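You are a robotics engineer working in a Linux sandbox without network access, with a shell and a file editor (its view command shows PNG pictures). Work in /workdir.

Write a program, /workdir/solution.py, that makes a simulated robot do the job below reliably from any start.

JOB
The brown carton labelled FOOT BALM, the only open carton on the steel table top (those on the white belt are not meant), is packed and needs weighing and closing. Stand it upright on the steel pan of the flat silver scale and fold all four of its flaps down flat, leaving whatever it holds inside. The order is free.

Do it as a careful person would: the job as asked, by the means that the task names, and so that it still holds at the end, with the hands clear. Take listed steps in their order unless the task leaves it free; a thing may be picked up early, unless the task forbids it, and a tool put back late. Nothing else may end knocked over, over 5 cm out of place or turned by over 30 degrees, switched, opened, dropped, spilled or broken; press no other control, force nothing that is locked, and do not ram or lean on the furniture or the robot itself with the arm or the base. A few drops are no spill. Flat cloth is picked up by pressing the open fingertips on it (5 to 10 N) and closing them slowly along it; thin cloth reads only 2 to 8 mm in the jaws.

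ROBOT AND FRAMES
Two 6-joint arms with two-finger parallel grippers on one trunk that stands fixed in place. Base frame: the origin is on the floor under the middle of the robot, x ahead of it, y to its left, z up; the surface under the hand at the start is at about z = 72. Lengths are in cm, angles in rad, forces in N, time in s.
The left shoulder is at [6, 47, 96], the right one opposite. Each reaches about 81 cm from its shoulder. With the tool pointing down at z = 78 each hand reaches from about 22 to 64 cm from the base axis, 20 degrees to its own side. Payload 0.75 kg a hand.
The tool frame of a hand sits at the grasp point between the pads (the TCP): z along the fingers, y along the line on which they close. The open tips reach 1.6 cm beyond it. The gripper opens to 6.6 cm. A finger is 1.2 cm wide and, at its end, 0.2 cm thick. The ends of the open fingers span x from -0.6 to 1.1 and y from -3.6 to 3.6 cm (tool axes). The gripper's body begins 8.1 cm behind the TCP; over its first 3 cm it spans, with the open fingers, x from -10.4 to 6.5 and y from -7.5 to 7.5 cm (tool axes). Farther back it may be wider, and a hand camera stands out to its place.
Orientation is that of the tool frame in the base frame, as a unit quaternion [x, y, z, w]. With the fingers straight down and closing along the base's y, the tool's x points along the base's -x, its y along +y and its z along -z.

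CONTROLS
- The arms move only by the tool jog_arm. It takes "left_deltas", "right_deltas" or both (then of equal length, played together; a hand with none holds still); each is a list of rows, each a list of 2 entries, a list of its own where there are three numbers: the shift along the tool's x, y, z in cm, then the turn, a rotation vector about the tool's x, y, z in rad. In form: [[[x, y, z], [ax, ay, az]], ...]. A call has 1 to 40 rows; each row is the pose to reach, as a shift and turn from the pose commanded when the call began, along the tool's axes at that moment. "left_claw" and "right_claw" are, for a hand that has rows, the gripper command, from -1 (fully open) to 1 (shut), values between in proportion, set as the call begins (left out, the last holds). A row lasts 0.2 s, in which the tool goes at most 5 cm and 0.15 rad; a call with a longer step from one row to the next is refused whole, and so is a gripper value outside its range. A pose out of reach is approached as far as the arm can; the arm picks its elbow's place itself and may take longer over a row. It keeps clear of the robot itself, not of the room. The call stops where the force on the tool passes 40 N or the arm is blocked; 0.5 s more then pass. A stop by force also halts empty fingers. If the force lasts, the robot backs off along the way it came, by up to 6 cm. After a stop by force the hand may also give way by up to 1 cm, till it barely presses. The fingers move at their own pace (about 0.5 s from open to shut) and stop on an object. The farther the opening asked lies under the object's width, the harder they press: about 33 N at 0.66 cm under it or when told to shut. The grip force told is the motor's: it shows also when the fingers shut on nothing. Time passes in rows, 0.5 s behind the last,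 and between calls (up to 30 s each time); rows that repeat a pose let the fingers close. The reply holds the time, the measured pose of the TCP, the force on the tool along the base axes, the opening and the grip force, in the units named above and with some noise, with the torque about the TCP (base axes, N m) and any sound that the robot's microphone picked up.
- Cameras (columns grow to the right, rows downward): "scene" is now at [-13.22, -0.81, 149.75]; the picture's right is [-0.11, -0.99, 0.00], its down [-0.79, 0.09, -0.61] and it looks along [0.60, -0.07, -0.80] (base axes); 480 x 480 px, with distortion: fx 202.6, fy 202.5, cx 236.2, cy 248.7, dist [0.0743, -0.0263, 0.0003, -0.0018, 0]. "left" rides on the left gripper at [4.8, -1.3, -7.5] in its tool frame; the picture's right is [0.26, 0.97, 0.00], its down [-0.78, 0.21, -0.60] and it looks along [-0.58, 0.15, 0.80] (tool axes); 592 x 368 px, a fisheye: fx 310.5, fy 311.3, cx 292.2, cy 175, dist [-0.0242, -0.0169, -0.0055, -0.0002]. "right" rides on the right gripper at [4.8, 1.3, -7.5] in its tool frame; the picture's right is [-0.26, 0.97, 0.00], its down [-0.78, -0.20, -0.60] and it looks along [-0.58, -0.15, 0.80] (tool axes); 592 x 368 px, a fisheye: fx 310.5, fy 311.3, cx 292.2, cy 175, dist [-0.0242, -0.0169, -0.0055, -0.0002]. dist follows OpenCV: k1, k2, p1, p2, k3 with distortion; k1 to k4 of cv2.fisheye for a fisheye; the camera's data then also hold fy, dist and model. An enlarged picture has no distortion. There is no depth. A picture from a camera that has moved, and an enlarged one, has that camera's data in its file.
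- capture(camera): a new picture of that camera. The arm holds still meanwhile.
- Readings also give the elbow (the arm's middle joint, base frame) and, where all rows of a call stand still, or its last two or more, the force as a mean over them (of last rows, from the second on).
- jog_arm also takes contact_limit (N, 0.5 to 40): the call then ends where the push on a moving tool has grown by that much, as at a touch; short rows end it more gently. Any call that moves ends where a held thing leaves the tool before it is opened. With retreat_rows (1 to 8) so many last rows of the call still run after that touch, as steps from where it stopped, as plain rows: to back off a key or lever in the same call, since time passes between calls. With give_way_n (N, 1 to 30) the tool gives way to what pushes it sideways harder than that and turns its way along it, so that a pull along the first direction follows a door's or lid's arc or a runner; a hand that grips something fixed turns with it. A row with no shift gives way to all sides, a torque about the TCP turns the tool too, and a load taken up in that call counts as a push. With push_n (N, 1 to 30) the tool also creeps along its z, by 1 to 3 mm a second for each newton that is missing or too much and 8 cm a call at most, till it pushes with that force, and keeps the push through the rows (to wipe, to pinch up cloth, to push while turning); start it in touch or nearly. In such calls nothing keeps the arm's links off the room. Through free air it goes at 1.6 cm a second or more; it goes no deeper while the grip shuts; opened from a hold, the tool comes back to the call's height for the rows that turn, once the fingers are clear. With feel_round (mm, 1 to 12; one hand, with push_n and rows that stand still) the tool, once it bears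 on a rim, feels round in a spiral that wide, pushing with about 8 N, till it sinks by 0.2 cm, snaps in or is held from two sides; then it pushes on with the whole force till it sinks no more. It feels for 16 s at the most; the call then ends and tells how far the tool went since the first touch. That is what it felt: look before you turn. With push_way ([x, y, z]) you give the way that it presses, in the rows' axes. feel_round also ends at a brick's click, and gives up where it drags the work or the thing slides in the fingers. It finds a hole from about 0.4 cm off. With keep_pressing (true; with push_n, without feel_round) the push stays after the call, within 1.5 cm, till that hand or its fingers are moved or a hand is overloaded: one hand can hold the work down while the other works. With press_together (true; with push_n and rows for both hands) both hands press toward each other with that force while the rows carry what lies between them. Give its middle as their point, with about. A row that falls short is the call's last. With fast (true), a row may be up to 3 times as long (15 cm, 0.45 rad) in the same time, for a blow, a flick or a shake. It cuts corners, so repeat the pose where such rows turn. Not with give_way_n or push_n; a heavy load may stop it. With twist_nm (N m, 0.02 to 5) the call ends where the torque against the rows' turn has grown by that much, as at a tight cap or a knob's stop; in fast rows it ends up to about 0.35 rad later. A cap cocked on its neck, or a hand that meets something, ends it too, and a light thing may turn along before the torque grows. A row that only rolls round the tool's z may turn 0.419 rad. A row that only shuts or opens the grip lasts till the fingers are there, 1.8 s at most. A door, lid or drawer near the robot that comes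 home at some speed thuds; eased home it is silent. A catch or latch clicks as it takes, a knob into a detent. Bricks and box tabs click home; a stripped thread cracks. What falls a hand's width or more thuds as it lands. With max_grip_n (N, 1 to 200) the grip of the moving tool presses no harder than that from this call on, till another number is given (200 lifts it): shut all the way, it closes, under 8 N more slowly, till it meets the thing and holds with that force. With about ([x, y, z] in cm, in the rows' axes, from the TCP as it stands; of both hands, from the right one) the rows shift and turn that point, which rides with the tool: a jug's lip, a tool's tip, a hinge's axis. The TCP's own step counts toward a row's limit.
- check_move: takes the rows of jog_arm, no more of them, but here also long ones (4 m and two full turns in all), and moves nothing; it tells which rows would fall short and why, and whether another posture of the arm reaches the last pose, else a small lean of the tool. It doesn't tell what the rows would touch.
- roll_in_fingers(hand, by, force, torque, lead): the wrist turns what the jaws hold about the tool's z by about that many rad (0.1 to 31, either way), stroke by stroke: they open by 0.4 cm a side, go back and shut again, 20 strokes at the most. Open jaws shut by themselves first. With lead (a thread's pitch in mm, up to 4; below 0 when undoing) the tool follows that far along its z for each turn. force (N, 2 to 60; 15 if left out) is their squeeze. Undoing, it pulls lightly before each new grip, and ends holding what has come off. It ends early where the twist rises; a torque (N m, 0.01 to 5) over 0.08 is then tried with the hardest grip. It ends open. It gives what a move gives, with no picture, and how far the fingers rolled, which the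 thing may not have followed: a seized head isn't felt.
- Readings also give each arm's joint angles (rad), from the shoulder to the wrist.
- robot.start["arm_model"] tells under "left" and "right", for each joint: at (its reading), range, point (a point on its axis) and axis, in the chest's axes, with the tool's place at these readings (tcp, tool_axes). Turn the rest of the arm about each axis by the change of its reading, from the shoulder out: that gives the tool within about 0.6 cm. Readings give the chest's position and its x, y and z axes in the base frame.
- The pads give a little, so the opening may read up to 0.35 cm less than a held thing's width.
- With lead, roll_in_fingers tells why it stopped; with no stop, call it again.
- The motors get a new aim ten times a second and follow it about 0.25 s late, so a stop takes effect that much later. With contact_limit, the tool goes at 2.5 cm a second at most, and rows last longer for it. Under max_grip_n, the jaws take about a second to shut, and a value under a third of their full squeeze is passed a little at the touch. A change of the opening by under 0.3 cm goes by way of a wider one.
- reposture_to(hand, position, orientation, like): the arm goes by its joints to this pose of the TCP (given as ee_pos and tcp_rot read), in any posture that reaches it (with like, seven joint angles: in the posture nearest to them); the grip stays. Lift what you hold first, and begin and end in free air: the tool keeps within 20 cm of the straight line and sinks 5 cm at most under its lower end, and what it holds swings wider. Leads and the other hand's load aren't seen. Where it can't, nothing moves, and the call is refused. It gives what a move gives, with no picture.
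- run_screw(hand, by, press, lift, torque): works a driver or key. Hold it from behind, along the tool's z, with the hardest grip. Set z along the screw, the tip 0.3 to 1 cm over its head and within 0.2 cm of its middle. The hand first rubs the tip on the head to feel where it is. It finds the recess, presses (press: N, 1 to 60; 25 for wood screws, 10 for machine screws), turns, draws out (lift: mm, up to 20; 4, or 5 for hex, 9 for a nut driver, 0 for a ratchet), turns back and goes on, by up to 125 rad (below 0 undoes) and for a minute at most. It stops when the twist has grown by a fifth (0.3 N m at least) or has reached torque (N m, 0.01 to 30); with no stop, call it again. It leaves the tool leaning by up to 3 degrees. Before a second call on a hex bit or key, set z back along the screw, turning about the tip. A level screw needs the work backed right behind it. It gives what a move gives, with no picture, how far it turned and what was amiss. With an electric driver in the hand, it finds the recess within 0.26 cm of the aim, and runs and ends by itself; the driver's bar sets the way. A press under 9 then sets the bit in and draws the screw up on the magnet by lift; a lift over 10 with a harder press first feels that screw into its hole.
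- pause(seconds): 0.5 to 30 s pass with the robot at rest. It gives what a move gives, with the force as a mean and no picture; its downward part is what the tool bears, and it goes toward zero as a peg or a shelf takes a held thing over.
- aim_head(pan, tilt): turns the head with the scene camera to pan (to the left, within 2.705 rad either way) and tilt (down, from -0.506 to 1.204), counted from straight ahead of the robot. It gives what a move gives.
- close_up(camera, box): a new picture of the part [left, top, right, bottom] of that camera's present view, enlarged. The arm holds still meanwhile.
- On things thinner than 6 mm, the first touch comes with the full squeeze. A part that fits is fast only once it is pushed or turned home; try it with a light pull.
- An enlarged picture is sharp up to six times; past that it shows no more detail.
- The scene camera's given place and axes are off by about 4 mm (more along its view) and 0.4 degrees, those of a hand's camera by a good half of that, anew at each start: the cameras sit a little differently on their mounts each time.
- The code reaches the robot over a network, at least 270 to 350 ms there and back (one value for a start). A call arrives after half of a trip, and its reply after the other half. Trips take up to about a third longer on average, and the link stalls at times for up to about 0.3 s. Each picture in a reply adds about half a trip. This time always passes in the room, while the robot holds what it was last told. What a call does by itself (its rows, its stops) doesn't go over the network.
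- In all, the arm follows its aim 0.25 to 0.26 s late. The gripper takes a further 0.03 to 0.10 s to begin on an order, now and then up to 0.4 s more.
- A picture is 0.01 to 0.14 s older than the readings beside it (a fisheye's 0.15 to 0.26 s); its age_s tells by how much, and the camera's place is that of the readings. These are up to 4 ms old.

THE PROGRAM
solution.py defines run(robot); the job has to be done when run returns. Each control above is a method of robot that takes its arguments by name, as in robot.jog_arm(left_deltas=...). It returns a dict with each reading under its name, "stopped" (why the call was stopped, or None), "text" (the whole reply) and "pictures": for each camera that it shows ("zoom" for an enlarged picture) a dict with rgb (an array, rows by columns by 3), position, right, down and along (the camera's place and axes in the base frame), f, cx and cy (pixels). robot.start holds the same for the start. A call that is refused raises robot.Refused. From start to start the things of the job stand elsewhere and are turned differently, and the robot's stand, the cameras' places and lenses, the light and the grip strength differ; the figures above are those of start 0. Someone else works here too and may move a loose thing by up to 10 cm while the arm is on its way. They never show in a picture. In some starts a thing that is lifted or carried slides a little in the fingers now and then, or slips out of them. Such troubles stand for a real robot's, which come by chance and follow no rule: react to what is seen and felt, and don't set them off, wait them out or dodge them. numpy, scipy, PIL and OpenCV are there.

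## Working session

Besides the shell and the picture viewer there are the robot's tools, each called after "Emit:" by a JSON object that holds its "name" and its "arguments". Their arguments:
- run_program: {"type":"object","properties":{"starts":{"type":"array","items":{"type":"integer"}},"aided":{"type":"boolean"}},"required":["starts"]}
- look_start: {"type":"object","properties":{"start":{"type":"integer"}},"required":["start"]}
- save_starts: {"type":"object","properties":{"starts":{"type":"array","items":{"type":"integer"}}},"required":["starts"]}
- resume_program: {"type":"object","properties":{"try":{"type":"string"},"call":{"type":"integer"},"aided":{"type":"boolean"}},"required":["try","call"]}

Start 0 reads:
time_s: 0.0
left_ee_pos: [32.52, 35.62, 106.64]
left_tcp_rot: [0.001, 1.0, 0.001, -0.003]
left_ft_force: [0.4, -0.4, -0.2]
left_wrist_torque: [0.08, 0.04, -0.02]
left_opening: 6.61
left_finger_force: 0.0
left_joint angles: [0.405, -0.229, 0.0, 1.799, 0.0, 1.58, 0.403]
left_elbow: [5.1, 47.4, 126.61]
right_ee_pos: [35.39, -0.31, 99.28]
right_tcp_rot: [-0.001, 1.0, -0.006, -0.003]
right_ft_force: [1.3, 1.3, 0.9]
right_wrist_torque: [-0.05, 0.06, -0.02]
right_opening: 6.61
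right_finger_force: 0.1
right_joint angles: [1.009, 0.857, 0.0, 0.442, 0.0, 1.859, 1.005]
right_elbow: [20.09, -24.48, 111.18]
chest position: [-0.01, 0.0, 96.0]
chest axes: [[1.0, 0.0, 0.0], [0.0, 1.0, 0.0], [0.0, 0.0, 1.0]]
head pan, tilt: [-0.108, 0.92]
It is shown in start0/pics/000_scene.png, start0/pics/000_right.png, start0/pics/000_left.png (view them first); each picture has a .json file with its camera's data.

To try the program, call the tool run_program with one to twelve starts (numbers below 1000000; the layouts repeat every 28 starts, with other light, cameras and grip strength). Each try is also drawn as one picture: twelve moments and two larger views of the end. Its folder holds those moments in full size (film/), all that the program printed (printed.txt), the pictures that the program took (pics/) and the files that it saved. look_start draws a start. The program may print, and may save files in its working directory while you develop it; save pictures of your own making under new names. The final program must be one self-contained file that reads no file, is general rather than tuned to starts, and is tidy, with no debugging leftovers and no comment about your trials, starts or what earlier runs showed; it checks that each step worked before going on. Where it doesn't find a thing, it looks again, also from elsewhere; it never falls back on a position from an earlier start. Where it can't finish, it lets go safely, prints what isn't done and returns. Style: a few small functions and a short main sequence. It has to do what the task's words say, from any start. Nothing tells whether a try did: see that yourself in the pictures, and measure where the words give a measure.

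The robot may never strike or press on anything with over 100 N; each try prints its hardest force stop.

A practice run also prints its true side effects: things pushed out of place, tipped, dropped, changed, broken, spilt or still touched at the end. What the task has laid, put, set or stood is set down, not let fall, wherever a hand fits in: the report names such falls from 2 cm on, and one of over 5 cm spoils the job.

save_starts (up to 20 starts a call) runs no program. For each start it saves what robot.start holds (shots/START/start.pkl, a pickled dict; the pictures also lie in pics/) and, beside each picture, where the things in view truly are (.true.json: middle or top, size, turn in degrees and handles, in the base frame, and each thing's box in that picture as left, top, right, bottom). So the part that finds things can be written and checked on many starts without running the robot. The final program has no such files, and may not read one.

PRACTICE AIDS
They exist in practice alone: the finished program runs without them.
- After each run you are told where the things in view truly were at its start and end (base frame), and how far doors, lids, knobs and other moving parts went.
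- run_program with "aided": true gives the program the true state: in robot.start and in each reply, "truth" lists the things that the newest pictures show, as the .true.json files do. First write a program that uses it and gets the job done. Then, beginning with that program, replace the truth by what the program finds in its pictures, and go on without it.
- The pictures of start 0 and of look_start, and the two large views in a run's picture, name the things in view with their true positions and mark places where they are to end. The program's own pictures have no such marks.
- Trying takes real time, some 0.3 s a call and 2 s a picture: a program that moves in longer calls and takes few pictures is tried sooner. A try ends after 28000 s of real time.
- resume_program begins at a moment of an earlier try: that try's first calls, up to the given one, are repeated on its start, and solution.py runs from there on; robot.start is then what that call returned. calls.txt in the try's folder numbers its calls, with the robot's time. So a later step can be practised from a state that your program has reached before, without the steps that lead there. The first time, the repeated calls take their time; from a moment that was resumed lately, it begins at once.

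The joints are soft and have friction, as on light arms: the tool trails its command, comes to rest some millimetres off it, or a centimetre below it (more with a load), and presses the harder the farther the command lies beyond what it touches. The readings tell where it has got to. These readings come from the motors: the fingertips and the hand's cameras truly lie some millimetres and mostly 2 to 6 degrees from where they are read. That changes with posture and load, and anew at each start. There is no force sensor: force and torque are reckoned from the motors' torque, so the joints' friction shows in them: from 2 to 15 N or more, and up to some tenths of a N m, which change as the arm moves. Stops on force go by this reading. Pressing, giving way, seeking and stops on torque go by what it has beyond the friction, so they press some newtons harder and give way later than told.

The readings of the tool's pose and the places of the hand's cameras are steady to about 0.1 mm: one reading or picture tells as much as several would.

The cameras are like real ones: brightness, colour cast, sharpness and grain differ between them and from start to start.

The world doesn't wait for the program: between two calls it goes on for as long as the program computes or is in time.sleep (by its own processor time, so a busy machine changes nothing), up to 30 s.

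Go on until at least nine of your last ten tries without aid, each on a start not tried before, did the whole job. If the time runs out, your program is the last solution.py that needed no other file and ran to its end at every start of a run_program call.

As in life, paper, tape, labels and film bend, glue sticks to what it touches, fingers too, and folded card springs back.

```bash
cd /workdir && ls -laR . | head -50 && cat start0/pics/*.json; nproc; free -g; python3 -V; pip list 2>/dev/null
```

```text
.:
total 16
drwxr-xr-x  4 agent agent 4096 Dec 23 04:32 .
drwxr-xr-x 22 root  root  4096 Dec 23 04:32 ..
drwxr-xr-x  2 agent agent 4096 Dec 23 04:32 pics
drwxr-xr-x  3 agent agent 4096 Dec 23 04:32 start0

./pics:
total 8
drwxr-xr-x 2 agent agent 4096 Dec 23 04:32 .
drwxr-xr-x 4 agent agent 4096 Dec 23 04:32 ..

./start0:
total 12
drwxr-xr-x 3 agent agent 4096 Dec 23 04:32 .
drwxr-xr-x 4 agent agent 4096 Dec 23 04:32 ..
drwxr-xr-x 2 agent agent 4096 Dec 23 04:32 pics

./start0/pics:
total 928
drwxr-xr-x 2 agent agent   4096 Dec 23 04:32 .
drwxr-xr-x 3 agent agent   4096 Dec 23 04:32 ..
-rw-r--r-- 1 agent agent    274 Jan  1  1970 000_left.json
-rw-r--r-- 1 agent agent 278382 Jan  1  1970 000_left.png
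-rw-r--r-- 1 agent agent    276 Jan  1  1970 000_right.json
-rw-r--r-- 1 agent agent 306604 Jan  1  1970 000_right.png
-rw-r--r-- 1 agent agent    277 Jan  1  1970 000_scene.json
-rw-r--r-- 1 agent agent 343022 Jan  1  1970 000_scene.png
{"position": [27.72, 34.38, 114.15], "right": [-0.2548, 0.967, 0.0035], "down": [0.7792, 0.2031, 0.5929], "along": [0.5727, 0.1538, -0.8053], "f": 310.5, "cx": 292.2, "cy": 175.0, "fy": 311.3, "dist": [-0.0242, -0.0169, -0.0055, -0.0002], "model": "fisheye", "age_s": 0.225}{"position": [30.65, 1.01, 106.91], "right": [0.2532, 0.9674, -0.0138], "down": [0.7801, -0.1956, 0.5943], "along": [0.5722, -0.1613, -0.8041], "f": 310.5, "cx": 292.2, "cy": 175.0, "fy": 311.3, "dist": [-0.0242, -0.0169, -0.0055, -0.0002], "model": "fisheye", "age_s": 0.161}{"position": [-13.22, -0.81, 149.75], "right": [-0.1078, -0.9942, 0.0], "down": [-0.7911, 0.0858, -0.6056], "along": [0.6021, -0.0653, -0.7957], "f": 202.6, "cx": 236.2, "cy": 248.7, "fy": 202.5, "dist": [0.0743, -0.0263, 0.0003, -0.0018, 0], "model": "radial", "age_s": 0.093}2
               total        used        free      shared  buff/cache   available
Mem:               3           0           3           0           0           3
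Swap:              0           0           0
Python 3.13.15
```

View /workdir/start0/pics/000_scene.png

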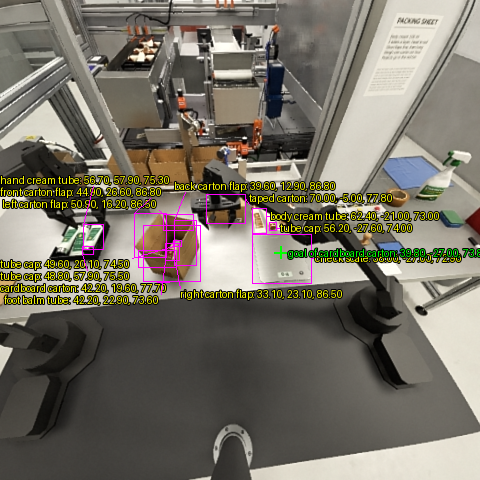

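View /workdir/start0/pics/000_right.png

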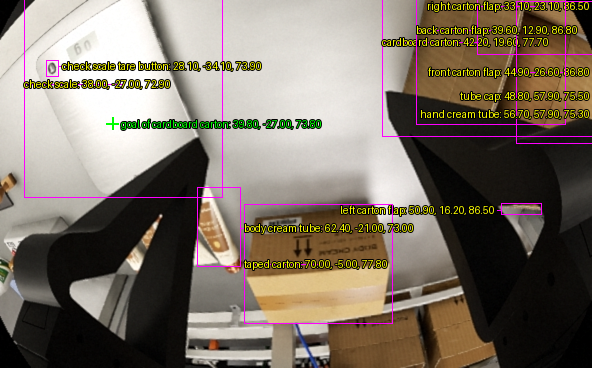

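View /workdir/start0/pics/000_left.png

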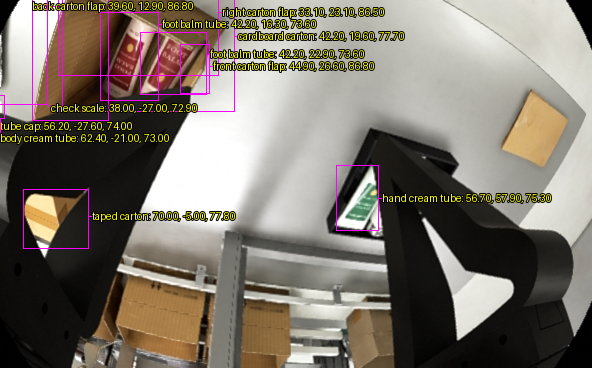

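Emit:
{"name": "save_starts", "arguments": {"starts": [0,1,2,3,4,5,6,7,8,9,10,11,12,13,14,15,16,17,18,19]}}

```text
shots/0: start.pkl, pics/000_scene.true.json, pics/000_right.true.json, pics/000_left.true.json
shots/1: start.pkl, pics/000_scene.true.json, pics/000_right.true.json, pics/000_left.true.json
shots/2: start.pkl, pics/000_scene.true.json, pics/000_right.true.json, pics/000_left.true.json
shots/3: start.pkl, pics/000_scene.true.json, pics/000_right.true.json, pics/000_left.true.json
shots/4: start.pkl, pics/000_scene.true.json, pics/000_right.true.json, pics/000_left.true.json
shots/5: start.pkl, pics/000_scene.true.json, pics/000_right.true.json, pics/000_left.true.json
shots/6: start.pkl, pics/000_scene.true.json, pics/000_right.true.json, pics/000_left.true.json
shots/7: start.pkl, pics/000_scene.true.json, pics/000_right.true.json, pics/000_left.true.json
shots/8: start.pkl, pics/000_scene.true.json, pics/000_right.true.json, pics/000_left.true.json
shots/9: start.pkl, pics/000_scene.true.json, pics/000_right.true.json, pics/000_left.true.json
shots/10: start.pkl, pics/000_scene.true.json, pics/000_right.true.json, pics/000_left.true.json
shots/11: start.pkl, pics/000_scene.true.json, pics/000_right.true.json, pics/000_left.true.json
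shots/12: start.pkl, pics/000_scene.true.json, pics/000_right.true.json, pics/000_left.true.json
shots/13: start.pkl, pics/000_scene.true.json, pics/000_right.true.json, pics/000_left.true.json
shots/14: start.pkl, pics/000_scene.true.json, pics/000_right.true.json, pics/000_left.true.json
shots/15: start.pkl, pics/000_scene.true.json, pics/000_right.true.json, pics/000_left.true.json
shots/16: start.pkl, pics/000_scene.true.json, pics/000_right.true.json, pics/000_left.true.json
shots/17: start.pkl, pics/000_scene.true.json, pics/000_right.true.json, pics/000_left.true.json
shots/18: start.pkl, pics/000_scene.true.json, pics/000_right.true.json, pics/000_left.true.json
shots/19: start.pkl, pics/000_scene.true.json, pics/000_right.true.json, pics/000_left.true.json
```

```bash
cd /workdir && ls -R shots | head -30; python3 -c "
import numpy, scipy, cv2, PIL; print(numpy.__version__, scipy.__version__, cv2.__version__, PIL.__version__)"; python3 -c "import matplotlib"; python3 -c "import sklearn"; python3 -c "import torch"; which gcc g++ cc
```

```text
shots:
0
1
10
11
12
13
14
15
16
17
18
19
2
3
4
5
6
7
8
9

shots/0:
pics
start.pkl

shots/0/pics:
000_left.json
000_left.png
000_left.true.json
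2.3.5 1.16.1 4.12.0 12.3.0Traceback (most recent call last):
  File "<string>", line 1, in <module>
    import matplotlib
ModuleNotFoundError: No module named 'matplotlib'
Traceback (most recent call last):
  File "<string>", line 1, in <module>
    import sklearn
ModuleNotFoundError: No module named 'sklearn'
Traceback (most recent call last):
  File "<string>", line 1, in <module>
    import torch
ModuleNotFoundError: No module named 'torch'
which: no gcc in (/usr/local/sbin:/usr/local/bin:/usr/sbin:/usr/bin:/sbin:/bin)
which: no g++ in (/usr/local/sbin:/usr/local/bin:/usr/sbin:/usr/bin:/sbin:/bin)
which: no cc in (/usr/local/sbin:/usr/local/bin:/usr/sbin:/usr/bin:/sbin:/bin)
```

```bash
cd /workdir && cat shots/0/pics/000_scene.true.json; echo; python3 -c "
import pickle, numpy as np
s=pickle.load(open('shots/0/start.pkl','rb'))
for k,v in s.items():
    if k=='pictures':
        for c,p in v.items(): print(c,{a:(b.shape if hasattr(b,'shape') and b.ndim>1 else b) for a,b in p.items()})
    else: print(k,repr(v))
"
```

```text
{"time_s": 0.0, "things": [{"name": "cardboard carton", "centre": [42.2, 19.6, 77.7], "size": [19.0, 14.2, 11.3], "yaw": 159.0, "tilt": 0, "foot_top_z": [72.0, 83.3], "box": [143, 225, 200, 281]}, {"name": "check scale pan", "top": [39.8, -27.0, 73.8], "size": [19.6, 18.0], "yaw": -90.0}, {"name": "left carton flap", "centre": [50.9, 16.2, 86.5], "handles": [[50.9, 16.2, 88.6]], "moves": "turns", "axis": [-0.36, -0.93, 0.0], "pivot": [50.9, 16.2, 83.1], "now": 0.0, "shut_open": [90.0, 0.0], "box": [163, 214, 193, 230]}, {"name": "right carton flap", "centre": [33.1, 23.1, 86.5], "handles": [[32.9, 23.2, 88.6]], "moves": "turns", "axis": [0.36, 0.93, 0.0], "pivot": [33.5, 23.0, 83.1], "now": -7.0, "shut_open": [90.0, 0.0], "box": [138, 250, 176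, 267]}, {"name": "front carton flap", "centre": [44.9, 26.6, 86.8], "handles": [[45.1, 27.0, 88.9]], "moves": "turns", "axis": [0.93, -0.36, 0.0], "pivot": [44.7, 26.1, 83.5], "now": -10.0, "shut_open": [90.0, 0.0], "box": [134, 213, 166, 257]}, {"name": "back carton flap", "centre": [39.6, 12.9, 86.8], "handles": [[39.5, 12.8, 89.0]], "moves": "turns", "axis": [-0.93, 0.36, 0.0], "pivot": [39.7, 13.1, 83.5], "now": -4.0, "shut_open": [90.0, 0.0], "box": [174, 220, 196, 265]}, {"name": "foot balm tube", "centre": [42.2, 16.3, 73.6], "size": [5.6, 3.7, 15.7], "yaw": 69.0, "tilt": 83, "foot_top_z": [70.8, 76.4]}, {"name": "tube cap", "centre": [49.6, 20.1, 74.5], "size": [3.4, 3.4, 2.2], "yaw": -111.0, "tilt": 83, "foot_top_z": [72.7, 76.4], "box": [173, 240, 181, 246]}, {"name": "foot balm tube", "centre": [42.2, 22.9, 73.6], "size": [5.6, 3.7, 15.7], "yaw": -111.0, "tilt": 83, "foot_top_z": [70.8, 76.4], "box": [165, 243, 179, 260]}, {"name": "check scale", "centre": [38.0, -27.0, 72.9], "size": [22.0, 26.0, 1.8], "yaw": -90.0, "tilt": 0, "foot_top_z": [72.0, 73.8], "box": [252, 234, 311, 283]}, {"name": "taped carton", "centre": [70.0, -5.0, 77.8], "size": [19.0, 14.2, 11.7], "yaw": -95.0, "tilt": 0, "foot_top_z": [72.0, 83.7], "box": [206, 194, 245, 223]}, {"name": "tube cap", "centre": [48.8, 57.9, 75.5], "size": [3.4, 3.4, 2.2], "yaw": 90.0, "tilt": 89, "foot_top_z": [73.7, 77.2], "box": [82, 246, 93, 254]}, {"name": "tube cap", "centre": [56.2, -27.6, 74.0], "size": [3.4, 3.4, 2.2], "yaw": -89.0, "tilt": 83, "foot_top_z": [72.2, 75.8], "box": [269, 222, 276, 230]}, {"name": "check scale tare button", "centre": [28.1, -34.1, 73.9], "handles": [[28.1, -34.1, 74.1]], "moves": "slides", "axis": [0.0, 0.0, -1.0], "now": -0.0, "shut_open": [0.0, 0.2]}, {"name": "body cream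 tube", "centre": [62.4, -21.0, 73.0], "size": [5.6, 3.7, 15.7], "yaw": -87.0, "tilt": 83, "foot_top_z": [70.3, 75.8], "box": [252, 208, 266, 233]}, {"name": "hand cream tube", "centre": [56.7, 57.9, 75.3], "size": [5.6, 3.7, 15.7], "yaw": 90.0, "tilt": 89, "foot_top_z": [73.3, 77.3], "box": [83, 224, 103, 249]}]}
stopped None
text 'time_s: 0.0\nleft_ee_pos: [32.52, 35.62, 106.64]\nleft_tcp_rot: [0.001, 1.0, 0.001, -0.003]\nleft_ft_force: [0.4, -0.4, -0.2]\nleft_wrist_torque: [0.08, 0.04, -0.02]\nleft_opening: 6.61\nleft_finger_force: 0.0\nleft_joint angles: [0.405, -0.229, 0.0, 1.799, 0.0, 1.58, 0.403]\nleft_elbow: [5.1, 47.4, 126.61]\nright_ee_pos: [35.39, -0.31, 99.28]\nright_tcp_rot: [-0.001, 1.0, -0.006, -0.003]\nright_ft_force: [1.3, 1.3, 0.9]\nright_wrist_torque: [-0.05, 0.06, -0.02]\nright_opening: 6.61\nright_finger_force: 0.1\nright_joint angles: [1.009, 0.857, 0.0, 0.442, 0.0, 1.859, 1.005]\nright_elbow: [20.09, -24.48, 111.18]\nchest position: [-0.01, 0.0, 96.0]\nchest axes: [[1.0, 0.0, 0.0], [0.0, 1.0, 0.0], [0.0, 0.0, 1.0]]\nhead pan, tilt: [-0.108, 0.92]'
time_s 0.0
left_ee_pos [32.52, 35.62, 106.64]
left_tcp_rot [0.001, 1.0, 0.001, -0.003]
left_ft_force [0.4, -0.4, -0.2]
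left_wrist_torque [0.08, 0.04, -0.02]
left_opening 6.61
left_finger_force 0.0
left_joint angles [0.405, -0.229, 0.0, 1.799, 0.0, 1.58, 0.403]
left_elbow [5.1, 47.4, 126.61]
right_ee_pos [35.39, -0.31, 99.28]
right_tcp_rot [-0.001, 1.0, -0.006, -0.003]
right_ft_force [1.3, 1.3, 0.9]
right_wrist_torque [-0.05, 0.06, -0.02]
right_opening 6.61
right_finger_force 0.1
right_joint angles [1.009, 0.857, 0.0, 0.442, 0.0, 1.859, 1.005]
right_elbow [20.09, -24.48, 111.18]
chest position [-0.01, 0.0, 96.0]
chest axes [[1.0, 0.0, 0.0], [0.0, 1.0, 0.0], [0.0, 0.0, 1.0]]
head pan, tilt [-0.108, 0.92]
scene {'position': array([-13.22,  -0.81, 149.75]), 'right': array([-0.1078, -0.9942,  0.    ]), 'down': array([-0.7911,  0.0858, -0.6056]), 'along': array([ 0.6021, -0.0653, -0.7957]), 'f': 202.6, 'cx': 236.2, 'cy': 248.7, 'fy': 202.5, 'dist': array([ 0.0743, -0.0263,  0.0003, -0.0018,  0.    ]), 'model': 'radial', 'age_s': 0.093, 'rgb': (480, 480, 3)}
right {'position': array([ 30.65,   1.01, 106.91]), 'right': array([ 0.2532,  0.9674, -0.0138]), 'down': array([ 0.7801, -0.1956,  0.5943]), 'along': array([ 0.5722, -0.1613, -0.8041]), 'f': 310.5, 'cx': 292.2, 'cy': 175.0, 'fy': 311.3, 'dist': array([-0.0242, -0.0169, -0.0055, -0.0002]), 'model': 'fisheye', 'age_s': 0.161, 'rgb': (368, 592, 3)}
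left {'position': array([ 27.72,  34.38, 114.15]), 'right': array([-0.2548,  0.967 ,  0.0035]), 'down': array([0.7792, 0.2031, 0.5929]), 'along': array([ 0.5727,  0.1538, -0.8053]), 'f': 310.5, 'cx': 292.2, 'cy': 175.0, 'fy': 311.3, 'dist': array([-0.0242, -0.0169, -0.0055, -0.0002]), 'model': 'fisheye', 'age_s': 0.225, 'rgb': (368, 592, 3)}
arm_model {'left': {'at': [0.40544, -0.22934, 0.0, 1.79856, 0.00052, 1.57917, 0.40282], 'range': [[-3.05433, 3.05433], [-1.81514, 1.22173], [0.0, 0.0], [0.03491, 3.10669], [-3.05433, 3.05433], [-1.8326, 2.19911], [-3.05433, 3.05433]], 'point': [[6.0, 47.0, -4.8], [6.0, 47.0, 0.0], [6.0, 47.0, 0.0], [5.06, 47.4, 30.57], [23.44, 39.51, 30.6], [32.63, 35.57, 30.61], [32.56, 35.59, 20.14]], 'axis': [[0.0, 0.0, -1.0], [0.3945, 0.9189, 0.0], [0.0, 0.0, 0.0], [0.3945, 0.9189, 0.0], [-0.9189, 0.3945, -0.0015], [0.3945, 0.9189, -0.0005], [0.0064, -0.0023, 1.0]], 'slides': [False, False, False, False, False, False, False], 'tcp': [32.51, 35.61, 10.64], 'tool_axes': [[-1.0, 0.0018, 0.0056], [0.0019, 1.0, 0.0022], [-0.0056, 0.0023, -1.0]]}, 'right': {'at': [1.00915, 0.85626, 0.0, 0.44122, -0.0007, 1.8586, 1.00601], 'range': [[-3.05433, 3.05433], [-1.81514, 1.22173], [0.0, 0.0], [0.03491, 3.10669], [-3.05433, 3.05433], [-1.8326, 2.19911], [-3.05433, 3.05433]], 'point': [[6.0, -47.0, -4.81], [6.0, -47.0, 0.0], [6.0, -47.0, 0.0], [20.15, -24.52, 15.16], [30.4, -8.22, 20.55], [35.53, -0.07, 23.25], [35.46, -0.2, 12.78]], 'axis': [[0.0, 0.0, 1.0], [-0.8464, 0.5326, 0.0], [0.0, 0.0, 0.0], [-0.8464, 0.5326, 0.0], [0.5128, 0.815, 0.2698], [-0.8463, 0.5327, -0.0007], [-0.0073, -0.0128, -0.9999]], 'slides': [False, False, False, False, False, False, False], 'tcp': [35.39, -0.32, 3.28], 'tool_axes': [[-1.0, -0.0022, 0.0065], [-0.0023, 0.9999, -0.0128], [-0.0065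, -0.0128, -0.9999]]}}
```

Emit:
{"name": "save_starts", "arguments": {"starts": [20,21,22,23,24,25,26,27,28,29,30,31,32,33,34,35,36,37,38,39]}}

```text
shots/20: start.pkl, pics/000_scene.true.json, pics/000_right.true.json, pics/000_left.true.json
shots/21: start.pkl, pics/000_scene.true.json, pics/000_right.true.json, pics/000_left.true.json
shots/22: start.pkl, pics/000_scene.true.json, pics/000_right.true.json, pics/000_left.true.json
shots/23: start.pkl, pics/000_scene.true.json, pics/000_right.true.json, pics/000_left.true.json
shots/24: start.pkl, pics/000_scene.true.json, pics/000_right.true.json, pics/000_left.true.json
shots/25: start.pkl, pics/000_scene.true.json, pics/000_right.true.json, pics/000_left.true.json
shots/26: start.pkl, pics/000_scene.true.json, pics/000_right.true.json, pics/000_left.true.json
shots/27: start.pkl, pics/000_scene.true.json, pics/000_right.true.json, pics/000_left.true.json
shots/28: start.pkl, pics/000_scene.true.json, pics/000_right.true.json, pics/000_left.true.json
shots/29: start.pkl, pics/000_scene.true.json, pics/000_right.true.json, pics/000_left.true.json
shots/30: start.pkl, pics/000_scene.true.json, pics/000_right.true.json, pics/000_left.true.json
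shots/31: start.pkl, pics/000_scene.true.json, pics/000_right.true.json, pics/000_left.true.json
shots/32: start.pkl, pics/000_scene.true.json, pics/000_right.true.json, pics/000_left.true.json
shots/33: start.pkl, pics/000_scene.true.json, pics/000_right.true.json, pics/000_left.true.json
shots/34: start.pkl, pics/000_scene.true.json, pics/000_right.true.json, pics/000_left.true.json
shots/35: start.pkl, pics/000_scene.true.json, pics/000_right.true.json, pics/000_left.true.json
shots/36: start.pkl, pics/000_scene.true.json, pics/000_right.true.json, pics/000_left.true.json
shots/37: start.pkl, pics/000_scene.true.json, pics/000_right.true.json, pics/000_left.true.json
shots/38: start.pkl, pics/000_scene.true.json, pics/000_right.true.json, pics/000_left.true.json
shots/39: start.pkl, pics/000_scene.true.json, pics/000_right.true.json, pics/000_left.true.json
```

```bash
cd /workdir && cat > tab.py <<'E'
import json,pickle,sys,numpy as np
for i in range(40):
    T={}
    for c in ('left','right','scene'):
        for t in json.load(open(f'shots/{i}/pics/000_{c}.true.json'))['things']:
            T.setdefault(t['name'],t)
    s=pickle.load(open(f'shots/{i}/start.pkl','rb'))
    c=T['cardboard carton'];p=T.get('check scale pan',{});sc=T.get('check scale',{})
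    print(i,'C',c['centre'],c['size'],c['yaw'],'| pan',p.get('top'),p.get('size'),p.get('yaw'),'| fl',[T[n+' carton flap']['now'] if n+' carton flap' in T else None for n in('left','right','front','back')],'| tp',T.get('taped carton',{}).get('centre'),T.get('taped carton',{}).get('yaw'))
    print('     L',s['left_ee_pos'],'R',s['right_ee_pos'],s['head pan, tilt'],s['pictures']['scene']['position'],round(s['pictures']['scene']['f']),[n for n in T if 'flap' not in n and n not in('cardboard carton','check scale pan','check scale','tube cap','check scale tare button','taped carton')])
E
python3 tab.py
```

```text
0 C [42.2, 19.6, 77.7] [19.0, 14.2, 11.3] 159.0 | pan [39.8, -27.0, 73.8] [19.6, 18.0] -90.0 | fl [0.0, -7.0, -10.0, -4.0] | tp [70.0, -5.0, 77.8] -95.0
     L [32.52, 35.62, 106.64] R [35.39, -0.31, 99.28] [-0.108, 0.92] [-13.22  -0.81 149.75] 203 ['foot balm tube', 'body cream tube', 'hand cream tube']
1 C [47.4, 16.4, 77.7] [19.0, 14.2, 11.3] 51.0 | pan [44.8, -22.0, 73.8] [19.6, 18.0] -90.0 | fl [0.0, -7.0, -10.0, -4.0] | tp None None
     L [33.67, 24.9, 108.78] R [34.89, -5.97, 99.45] [-0.091, 0.688] [-12.1   -0.78 151.64] 213 ['foot balm tube', 'body cream tube']
2 C [30.3, 0.1, 77.7] [19.0, 14.2, 11.3] -170.0 | pan [34.8, -27.0, 73.8] [19.6, 18.0] -90.0 | fl [0.0, -7.0, -10.0, -4.0] | tp None None
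     L [33.26, 12.2, 101.68] R [36.43, -20.64, 103.57] [-0.099, 1.098] [-14.35  -0.64 148.52] 227 ['foot balm tube', 'body cream tube']
3 C [31.0, 9.7, 77.7] [19.0, 14.2, 11.3] 175.0 | pan [39.8, -22.0, 73.8] [19.6, 18.0] -90.0 | fl [0.0, -7.0, -10.0, -4.0] | tp [70.0, 0.0, 77.8] -95.0
     L [36.9, 28.52, 103.13] R [34.96, -5.55, 99.42] [-0.056, 1.066] [-14.11  -0.37 148.72] 214 ['foot balm tube', 'body cream tube']
4 C [39.6, -0.8, 77.7] [19.0, 14.2, 11.3] -3.0 | pan [44.8, -22.0, 73.8] [19.6, 18.0] -90.0 | fl [0.0, -7.0, -10.0, -4.0] | tp None None
     L [32.82, 13.38, 104.85] R [26.81, -10.97, 107.05] [-0.279, 0.773] [-12.75  -2.28 150.91] 203 ['foot balm tube']
5 C [37.8, -0.7, 77.7] [19.0, 14.2, 11.3] -105.0 | pan [34.8, -27.0, 73.8] [19.6, 18.0] -90.0 | fl [0.0, -7.0, -10.0, -4.0] | tp None None
     L [32.22, 14.75, 106.02] R [31.39, -16.47, 109.43] [-0.36, 0.827] [-13.19  -2.82 150.48] 237 ['foot balm tube']
6 C [30.0, 15.6, 77.7] [19.0, 14.2, 11.3] 119.0 | pan [39.8, -22.0, 73.8] [19.6, 18.0] -90.0 | fl [0.0, -7.0, -10.0, -4.0] | tp None None
     L [37.17, 36.17, 104.15] R [29.09, 0.35, 104.93] [-0.077, 0.82] [-12.68  -0.61 150.53] 202 ['foot balm tube', 'hand cream tube']
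7 C [36.0, 17.1, 77.7] [19.0, 14.2, 11.3] 156.0 | pan [39.8, -17.0, 73.8] [19.6, 18.0] -90.0 | fl [0.0, -7.0, -10.0, -4.0] | tp [70.0, 5.0, 77.8] -95.0
     L [34.43, 29.35, 102.57] R [35.25, -3.15, 99.31] [0.093, 0.956] [-13.43   0.68 149.49] 237 ['foot balm tube', 'body cream tube']
8 C [39.7, 0.1, 77.7] [19.0, 14.2, 11.3] -75.0 | pan [39.8, -27.0, 73.8] [19.6, 18.0] -90.0 | fl [0.0, -7.0, -10.0, -4.0] | tp [70.0, -5.0, 77.8] -95.0
     L [33.86, 10.49, 104.07] R [32.85, -13.24, 99.6] [-0.241, 0.887] [-13.22  -1.84 150.01] 249 ['foot balm tube', 'body cream tube']
9 C [35.1, -4.0, 77.7] [19.0, 14.2, 11.3] -159.0 | pan [39.8, -27.0, 73.8] [19.6, 18.0] -90.0 | fl [0.0, -7.0, -10.0, -4.0] | tp [70.0, -5.0, 77.8] -95.0
     L [34.6, 7.7, 99.43] R [34.11, -24.2, 108.76] [-0.133, 0.813] [-12.68  -1.06 150.59] 232 ['foot balm tube']
10 C [41.1, 19.7, 77.7] [19.0, 14.2, 11.3] -46.0 | pan [44.8, -17.0, 73.8] [19.6, 18.0] -90.0 | fl [0.0, -7.0, -10.0, -4.0] | tp None None
     L [35.6, 43.74, 108.64] R [35.37, -0.42, 99.43] [0.166, 0.78] [-12.57   1.36 150.86] 205 ['foot balm tube', 'body cream tube']
11 C [30.5, 7.2, 77.7] [19.0, 14.2, 11.3] -23.0 | pan [39.8, -22.0, 73.8] [19.6, 18.0] -90.0 | fl [-0.0, -7.0, -10.0, -4.0] | tp None None
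     L [30.53, 17.94, 109.55] R [27.8, -8.24, 105.98] [-0.068, 0.934] [-13.28  -0.5  149.65] 212 ['foot balm tube']
12 C [48.1, 5.0, 77.7] [19.0, 14.2, 11.3] -49.0 | pan [39.8, -22.0, 73.8] [19.6, 18.0] -90.0 | fl [0.0, -7.0, -10.0, -4.0] | tp [70.0, 0.0, 77.8] -95.0
     L [32.86, 13.14, 99.56] R [27.24, -10.01, 106.26] [0.002, 0.887] [-1.3000e+01  2.0000e-02  1.5001e+02] 232 ['foot balm tube']
13 C [44.5, 18.7, 77.7] [19.0, 14.2, 11.3] 101.0 | pan [44.8, -17.0, 73.8] [19.6, 18.0] -90.0 | fl [0.0, -7.0, -10.0, -4.0] | tp None None
     L [32.42, 26.44, 107.03] R [35.38, -1.09, 99.3] [0.044, 0.857] [-12.85   0.35 150.24] 209 ['foot balm tube', 'body cream tube']
14 C [44.8, 21.1, 77.7] [19.0, 14.2, 11.3] 177.0 | pan [39.8, -17.0, 73.8] [19.6, 18.0] -90.0 | fl [0.0, -7.0, -10.0, -4.0] | tp [70.0, 5.0, 77.8] -95.0
     L [34.22, 36.59, 110.55] R [35.26, -2.61, 99.42] [0.115, 0.96] [-13.46   0.85 149.47] 223 ['foot balm tube', 'body cream tube']
15 C [41.8, 10.8, 77.7] [19.0, 14.2, 11.3] 167.0 | pan [39.8, -22.0, 73.8] [19.6, 18.0] -90.0 | fl [0.0, -7.0, -10.0, -4.0] | tp None None
     L [43.14, 34.9, 103.66] R [28.58, -4.6, 104.69] [-0.08, 0.915] [-13.18  -0.61 149.8 ] 221 ['foot balm tube', 'hand cream tube']
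16 C [40.0, 10.9, 77.7] [19.0, 14.2, 11.3] -88.0 | pan [39.8, -17.0, 73.8] [19.6, 18.0] -90.0 | fl [0.0, -7.0, -10.0, -4.0] | tp None None
     L [34.66, 23.52, 108.63] R [34.36, -8.53, 99.44] [-0.112, 1.107] [-14.42  -0.69 148.46] 203 ['foot balm tube', 'body cream tube']
17 C [42.1, 13.0, 77.7] [19.0, 14.2, 11.3] -59.0 | pan [39.8, -27.0, 73.8] [19.6, 18.0] -90.0 | fl [0.0, -7.0, -10.0, -4.0] | tp [70.0, -5.0, 77.8] -95.0
     L [33.38, 25.27, 111.48] R [35.19, -3.55, 99.38] [-0.047, 0.757] [-12.37  -0.38 151.05] 248 ['foot balm tube', 'body cream tube']
18 C [33.0, 21.0, 77.7] [19.0, 14.2, 11.3] -88.0 | pan [39.8, -22.0, 73.8] [19.6, 18.0] -90.0 | fl [0.0, -7.0, -10.0, -4.0] | tp None None
     L [36.41, 41.43, 110.69] R [28.9, 2.03, 99.42] [-0.007, 0.977] [-1.3530e+01 -5.0000e-02  1.4933e+02] 238 ['foot balm tube']
19 C [32.3, 8.3, 77.7] [19.0, 14.2, 11.3] -32.0 | pan [34.8, -22.0, 73.8] [19.6, 18.0] -90.0 | fl [0.0, -7.0, -10.0, -4.0] | tp [65.0, 0.0, 77.8] -95.0
     L [39.6, 22.77, 99.58] R [34.05, -9.6, 99.56] [-0.243, 0.976] [-13.72  -1.72 149.35] 210 ['foot balm tube', 'body cream tube']
20 C [44.8, 15.6, 77.7] [19.0, 14.2, 11.3] -95.0 | pan [44.8, -22.0, 73.8] [19.6, 18.0] -90.0 | fl [0.0, -7.0, -10.0, -4.0] | tp None None
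     L [33.41, 29.32, 111.83] R [34.84, -6.2, 99.44] [-0.047, 0.86] [-12.86  -0.38 150.22] 240 ['foot balm tube', 'body cream tube']
21 C [39.4, 9.1, 77.7] [19.0, 14.2, 11.3] 166.0 | pan [34.8, -27.0, 73.8] [19.6, 18.0] -90.0 | fl [0.0, -7.0, -10.0, -4.0] | tp [65.0, -5.0, 77.8] -95.0
     L [30.28, 18.45, 109.92] R [33.58, -11.27, 102.74] [-0.059, 1.018] [-13.79  -0.41 149.05] 240 ['foot balm tube', 'body cream tube']
22 C [31.2, 23.0, 77.7] [19.0, 14.2, 11.3] -146.0 | pan [34.8, -17.0, 73.8] [19.6, 18.0] -90.0 | fl [0.0, -7.0, -10.0, -4.0] | tp [65.0, 5.0, 77.8] -95.0
     L [32.91, 40.92, 105.12] R [28.96, 1.14, 99.39] [0.316, 1.072] [-14.46   2.04 148.69] 202 ['foot balm tube', 'body cream tube']
23 C [29.1, 7.5, 77.7] [19.0, 14.2, 11.3] 85.0 | pan [34.8, -22.0, 73.8] [19.6, 18.0] -90.0 | fl [0.0, -7.0, -10.0, -4.0] | tp [65.0, 0.0, 77.8] -95.0
     L [40.52, 32.98, 109.05] R [34.74, -6.66, 99.46] [-0.159, 0.941] [-13.39  -1.17 149.6 ] 229 ['foot balm tube', 'body cream tube']
24 C [35.4, 1.2, 77.7] [19.0, 14.2, 11.3] 134.0 | pan [34.8, -27.0, 73.8] [19.6, 18.0] -90.0 | fl [0.0, -7.0, -10.0, -4.0] | tp [65.0, -5.0, 77.8] -95.0
     L [33.76, 10.78, 103.2] R [26.67, -11.46, 108.79] [-0.243, 1.068] [-14.3   -1.57 148.71] 227 ['foot balm tube']
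25 C [48.6, 11.0, 77.7] [19.0, 14.2, 11.3] 29.0 | pan [44.8, -17.0, 73.8] [19.6, 18.0] -90.0 | fl [0.0, -7.0, -10.0, -4.0] | tp None None
     L [33.29, 25.35, 104.42] R [35.1, -4.48, 99.46] [0.169, 0.815] [-12.74   1.36 150.57] 216 ['foot balm tube', 'body cream tube']
26 C [33.3, 18.3, 77.7] [19.0, 14.2, 11.3] -35.0 | pan [34.8, -17.0, 73.8] [19.6, 18.0] -90.0 | fl [0.0, -7.0, -10.0, -4.0] | tp None None
     L [32.32, 31.89, 106.9] R [28.93, -1.84, 105.49] [0.141, 0.817] [-12.72   1.14 150.56] 207 ['foot balm tube', 'body cream tube']
27 C [36.9, 16.0, 77.7] [19.0, 14.2, 11.3] 33.0 | pan [34.8, -27.0, 73.8] [19.6, 18.0] -90.0 | fl [0.0, -7.0, -10.0, -4.0] | tp None None
     L [35.82, 39.54, 105.56] R [29.02, -0.54, 106.44] [-0.119, 0.976] [-13.57  -0.85 149.34] 202 ['foot balm tube', 'hand cream tube', 'carrier tray']
28 C [42.2, 19.6, 77.7] [19.0, 14.2, 11.3] 159.0 | pan [39.8, -27.0, 73.8] [19.6, 18.0] -90.0 | fl [0.0, -7.0, -10.0, -4.0] | tp None None
     L [38.74, 43.91, 102.9] R [35.41, -0.54, 99.28] [-0.044, 0.717] [-12.19  -0.37 151.38] 205 ['foot balm tube', 'hand cream tube', 'carrier tray']
29 C [47.4, 16.4, 77.7] [19.0, 14.2, 11.3] 51.0 | pan [44.8, -22.0, 73.8] [19.6, 18.0] -90.0 | fl [0.0, -7.0, -10.0, -4.0] | tp None None
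     L [33.13, 25.65, 110.82] R [28.99, -0.68, 104.36] [-0.07, 0.763] [-12.39  -0.57 151.01] 200 ['foot balm tube']
30 C [30.3, 0.1, 77.7] [19.0, 14.2, 11.3] -170.0 | pan [34.8, -27.0, 73.8] [19.6, 18.0] -90.0 | fl [0.0, -7.0, -10.0, -4.0] | tp [65.0, -5.0, 77.8] -95.0
     L [33.15, 12.47, 99.54] R [26.21, -12.38, 108.32] [-0.047, 0.925] [-13.22  -0.35 149.72] 226 ['foot balm tube']
31 C [31.0, 9.7, 77.7] [19.0, 14.2, 11.3] 175.0 | pan [39.8, -22.0, 73.8] [19.6, 18.0] -90.0 | fl [0.0, -7.0, -10.0, -4.0] | tp None None
     L [33.75, 24.82, 110.84] R [28.85, -2.8, 104.0] [-0.058, 0.948] [-13.35  -0.42 149.55] 223 ['foot balm tube']
32 C [39.6, -0.8, 77.7] [19.0, 14.2, 11.3] -3.0 | pan [44.8, -22.0, 73.8] [19.6, 18.0] -90.0 | fl [0.0, -7.0, -10.0, -4.0] | tp None None
     L [33.61, 11.17, 99.5] R [32.7, -13.5, 104.07] [-0.176, 0.916] [-13.29  -1.31 149.78] 202 ['foot balm tube']
33 C [37.8, -0.7, 77.7] [19.0, 14.2, 11.3] -105.0 | pan [34.8, -27.0, 73.8] [19.6, 18.0] -90.0 | fl [0.0, -7.0, -10.0, -4.0] | tp [65.0, -5.0, 77.8] -95.0
     L [34.11, 9.64, 104.02] R [32.71, -13.48, 102.18] [-0.436, 0.808] [-13.35  -3.43 150.64] 201 ['foot balm tube', 'body cream tube']
34 C [30.0, 15.6, 77.7] [19.0, 14.2, 11.3] 119.0 | pan [39.8, -22.0, 73.8] [19.6, 18.0] -90.0 | fl [0.0, -7.0, -10.0, -4.0] | tp [70.0, 0.0, 77.8] -95.0
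     L [36.82, 39.8, 105.33] R [35.35, -1.73, 99.3] [0.047, 0.995] [-13.63   0.33 149.21] 213 ['foot balm tube', 'body cream tube']
35 C [36.0, 17.1, 77.7] [19.0, 14.2, 11.3] 156.0 | pan [39.8, -17.0, 73.8] [19.6, 18.0] -90.0 | fl [0.0, -7.0, -10.0, -4.0] | tp None None
     L [38.43, 40.92, 102.07] R [28.88, 1.86, 99.26] [0.016, 1.108] [-1.4400e+01  1.0000e-01  1.4845e+02] 212 ['foot balm tube', 'hand cream tube']
36 C [39.7, 0.1, 77.7] [19.0, 14.2, 11.3] -75.0 | pan [39.8, -27.0, 73.8] [19.6, 18.0] -90.0 | fl [0.0, -7.0, -10.0, -4.0] | tp None None
     L [32.62, 13.84, 99.57] R [32.4, -14.28, 105.57] [-0.368, 0.843] [-13.29  -2.85 150.36] 207 ['foot balm tube']
37 C [35.1, -4.0, 77.7] [19.0, 14.2, 11.3] -159.0 | pan [39.8, -27.0, 73.8] [19.6, 18.0] -90.0 | fl [0.0, -7.0, -10.0, -4.0] | tp None None
     L [34.45, 8.39, 103.76] R [36.86, -19.68, 103.65] [-0.309, 0.934] [-13.62  -2.27 149.65] 238 ['foot balm tube', 'body cream tube']
38 C [41.1, 19.7, 77.7] [19.0, 14.2, 11.3] -46.0 | pan [44.8, -17.0, 73.8] [19.6, 18.0] -90.0 | fl [0.0, -7.0, -10.0, -4.0] | tp None None
     L [34.52, 34.2, 105.88] R [35.32, -1.67, 99.36] [0.209, 0.979] [-13.69   1.48 149.33] 223 ['foot balm tube', 'body cream tube']
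39 C [30.5, 7.2, 77.7] [19.0, 14.2, 11.3] -23.0 | pan [39.8, -22.0, 73.8] [19.6, 18.0] -90.0 | fl [-0.0, -7.0, -10.0, -4.0] | tp None None
     L [31.47, 16.32, 107.98] R [28.05, -7.36, 105.98] [-0.105, 0.927] [-13.26  -0.77 149.71] 234 ['foot balm tube']
```

```bash
cd /workdir && mkdir -p v && cat > mont.py <<'E'
import cv2,numpy as np,pickle,sys
ims=[]
for i in range(12):
    s=pickle.load(open(f'shots/{i}/start.pkl','rb'))
    im=s['pictures']['scene']['rgb'][:,:,::-1].copy()
    cv2.putText(im,str(i),(5,20),0,.7,(0,0,255),2);ims.append(im)
cv2.imwrite('v/m.png',np.vstack([np.hstack(ims[k:k+4]) for k in range(0,12,4)]))
s=pickle.load(open(f'shots/0/start.pkl','rb'))
cv2.imwrite('v/s0.png',cv2.resize(s['pictures']['scene']['rgb'][120:360,40:400,::-1],None,fx=4,fy=4,interpolation=cv2.INTER_CUBIC))
E
python3 mont.py
```

```text
(no output)
```

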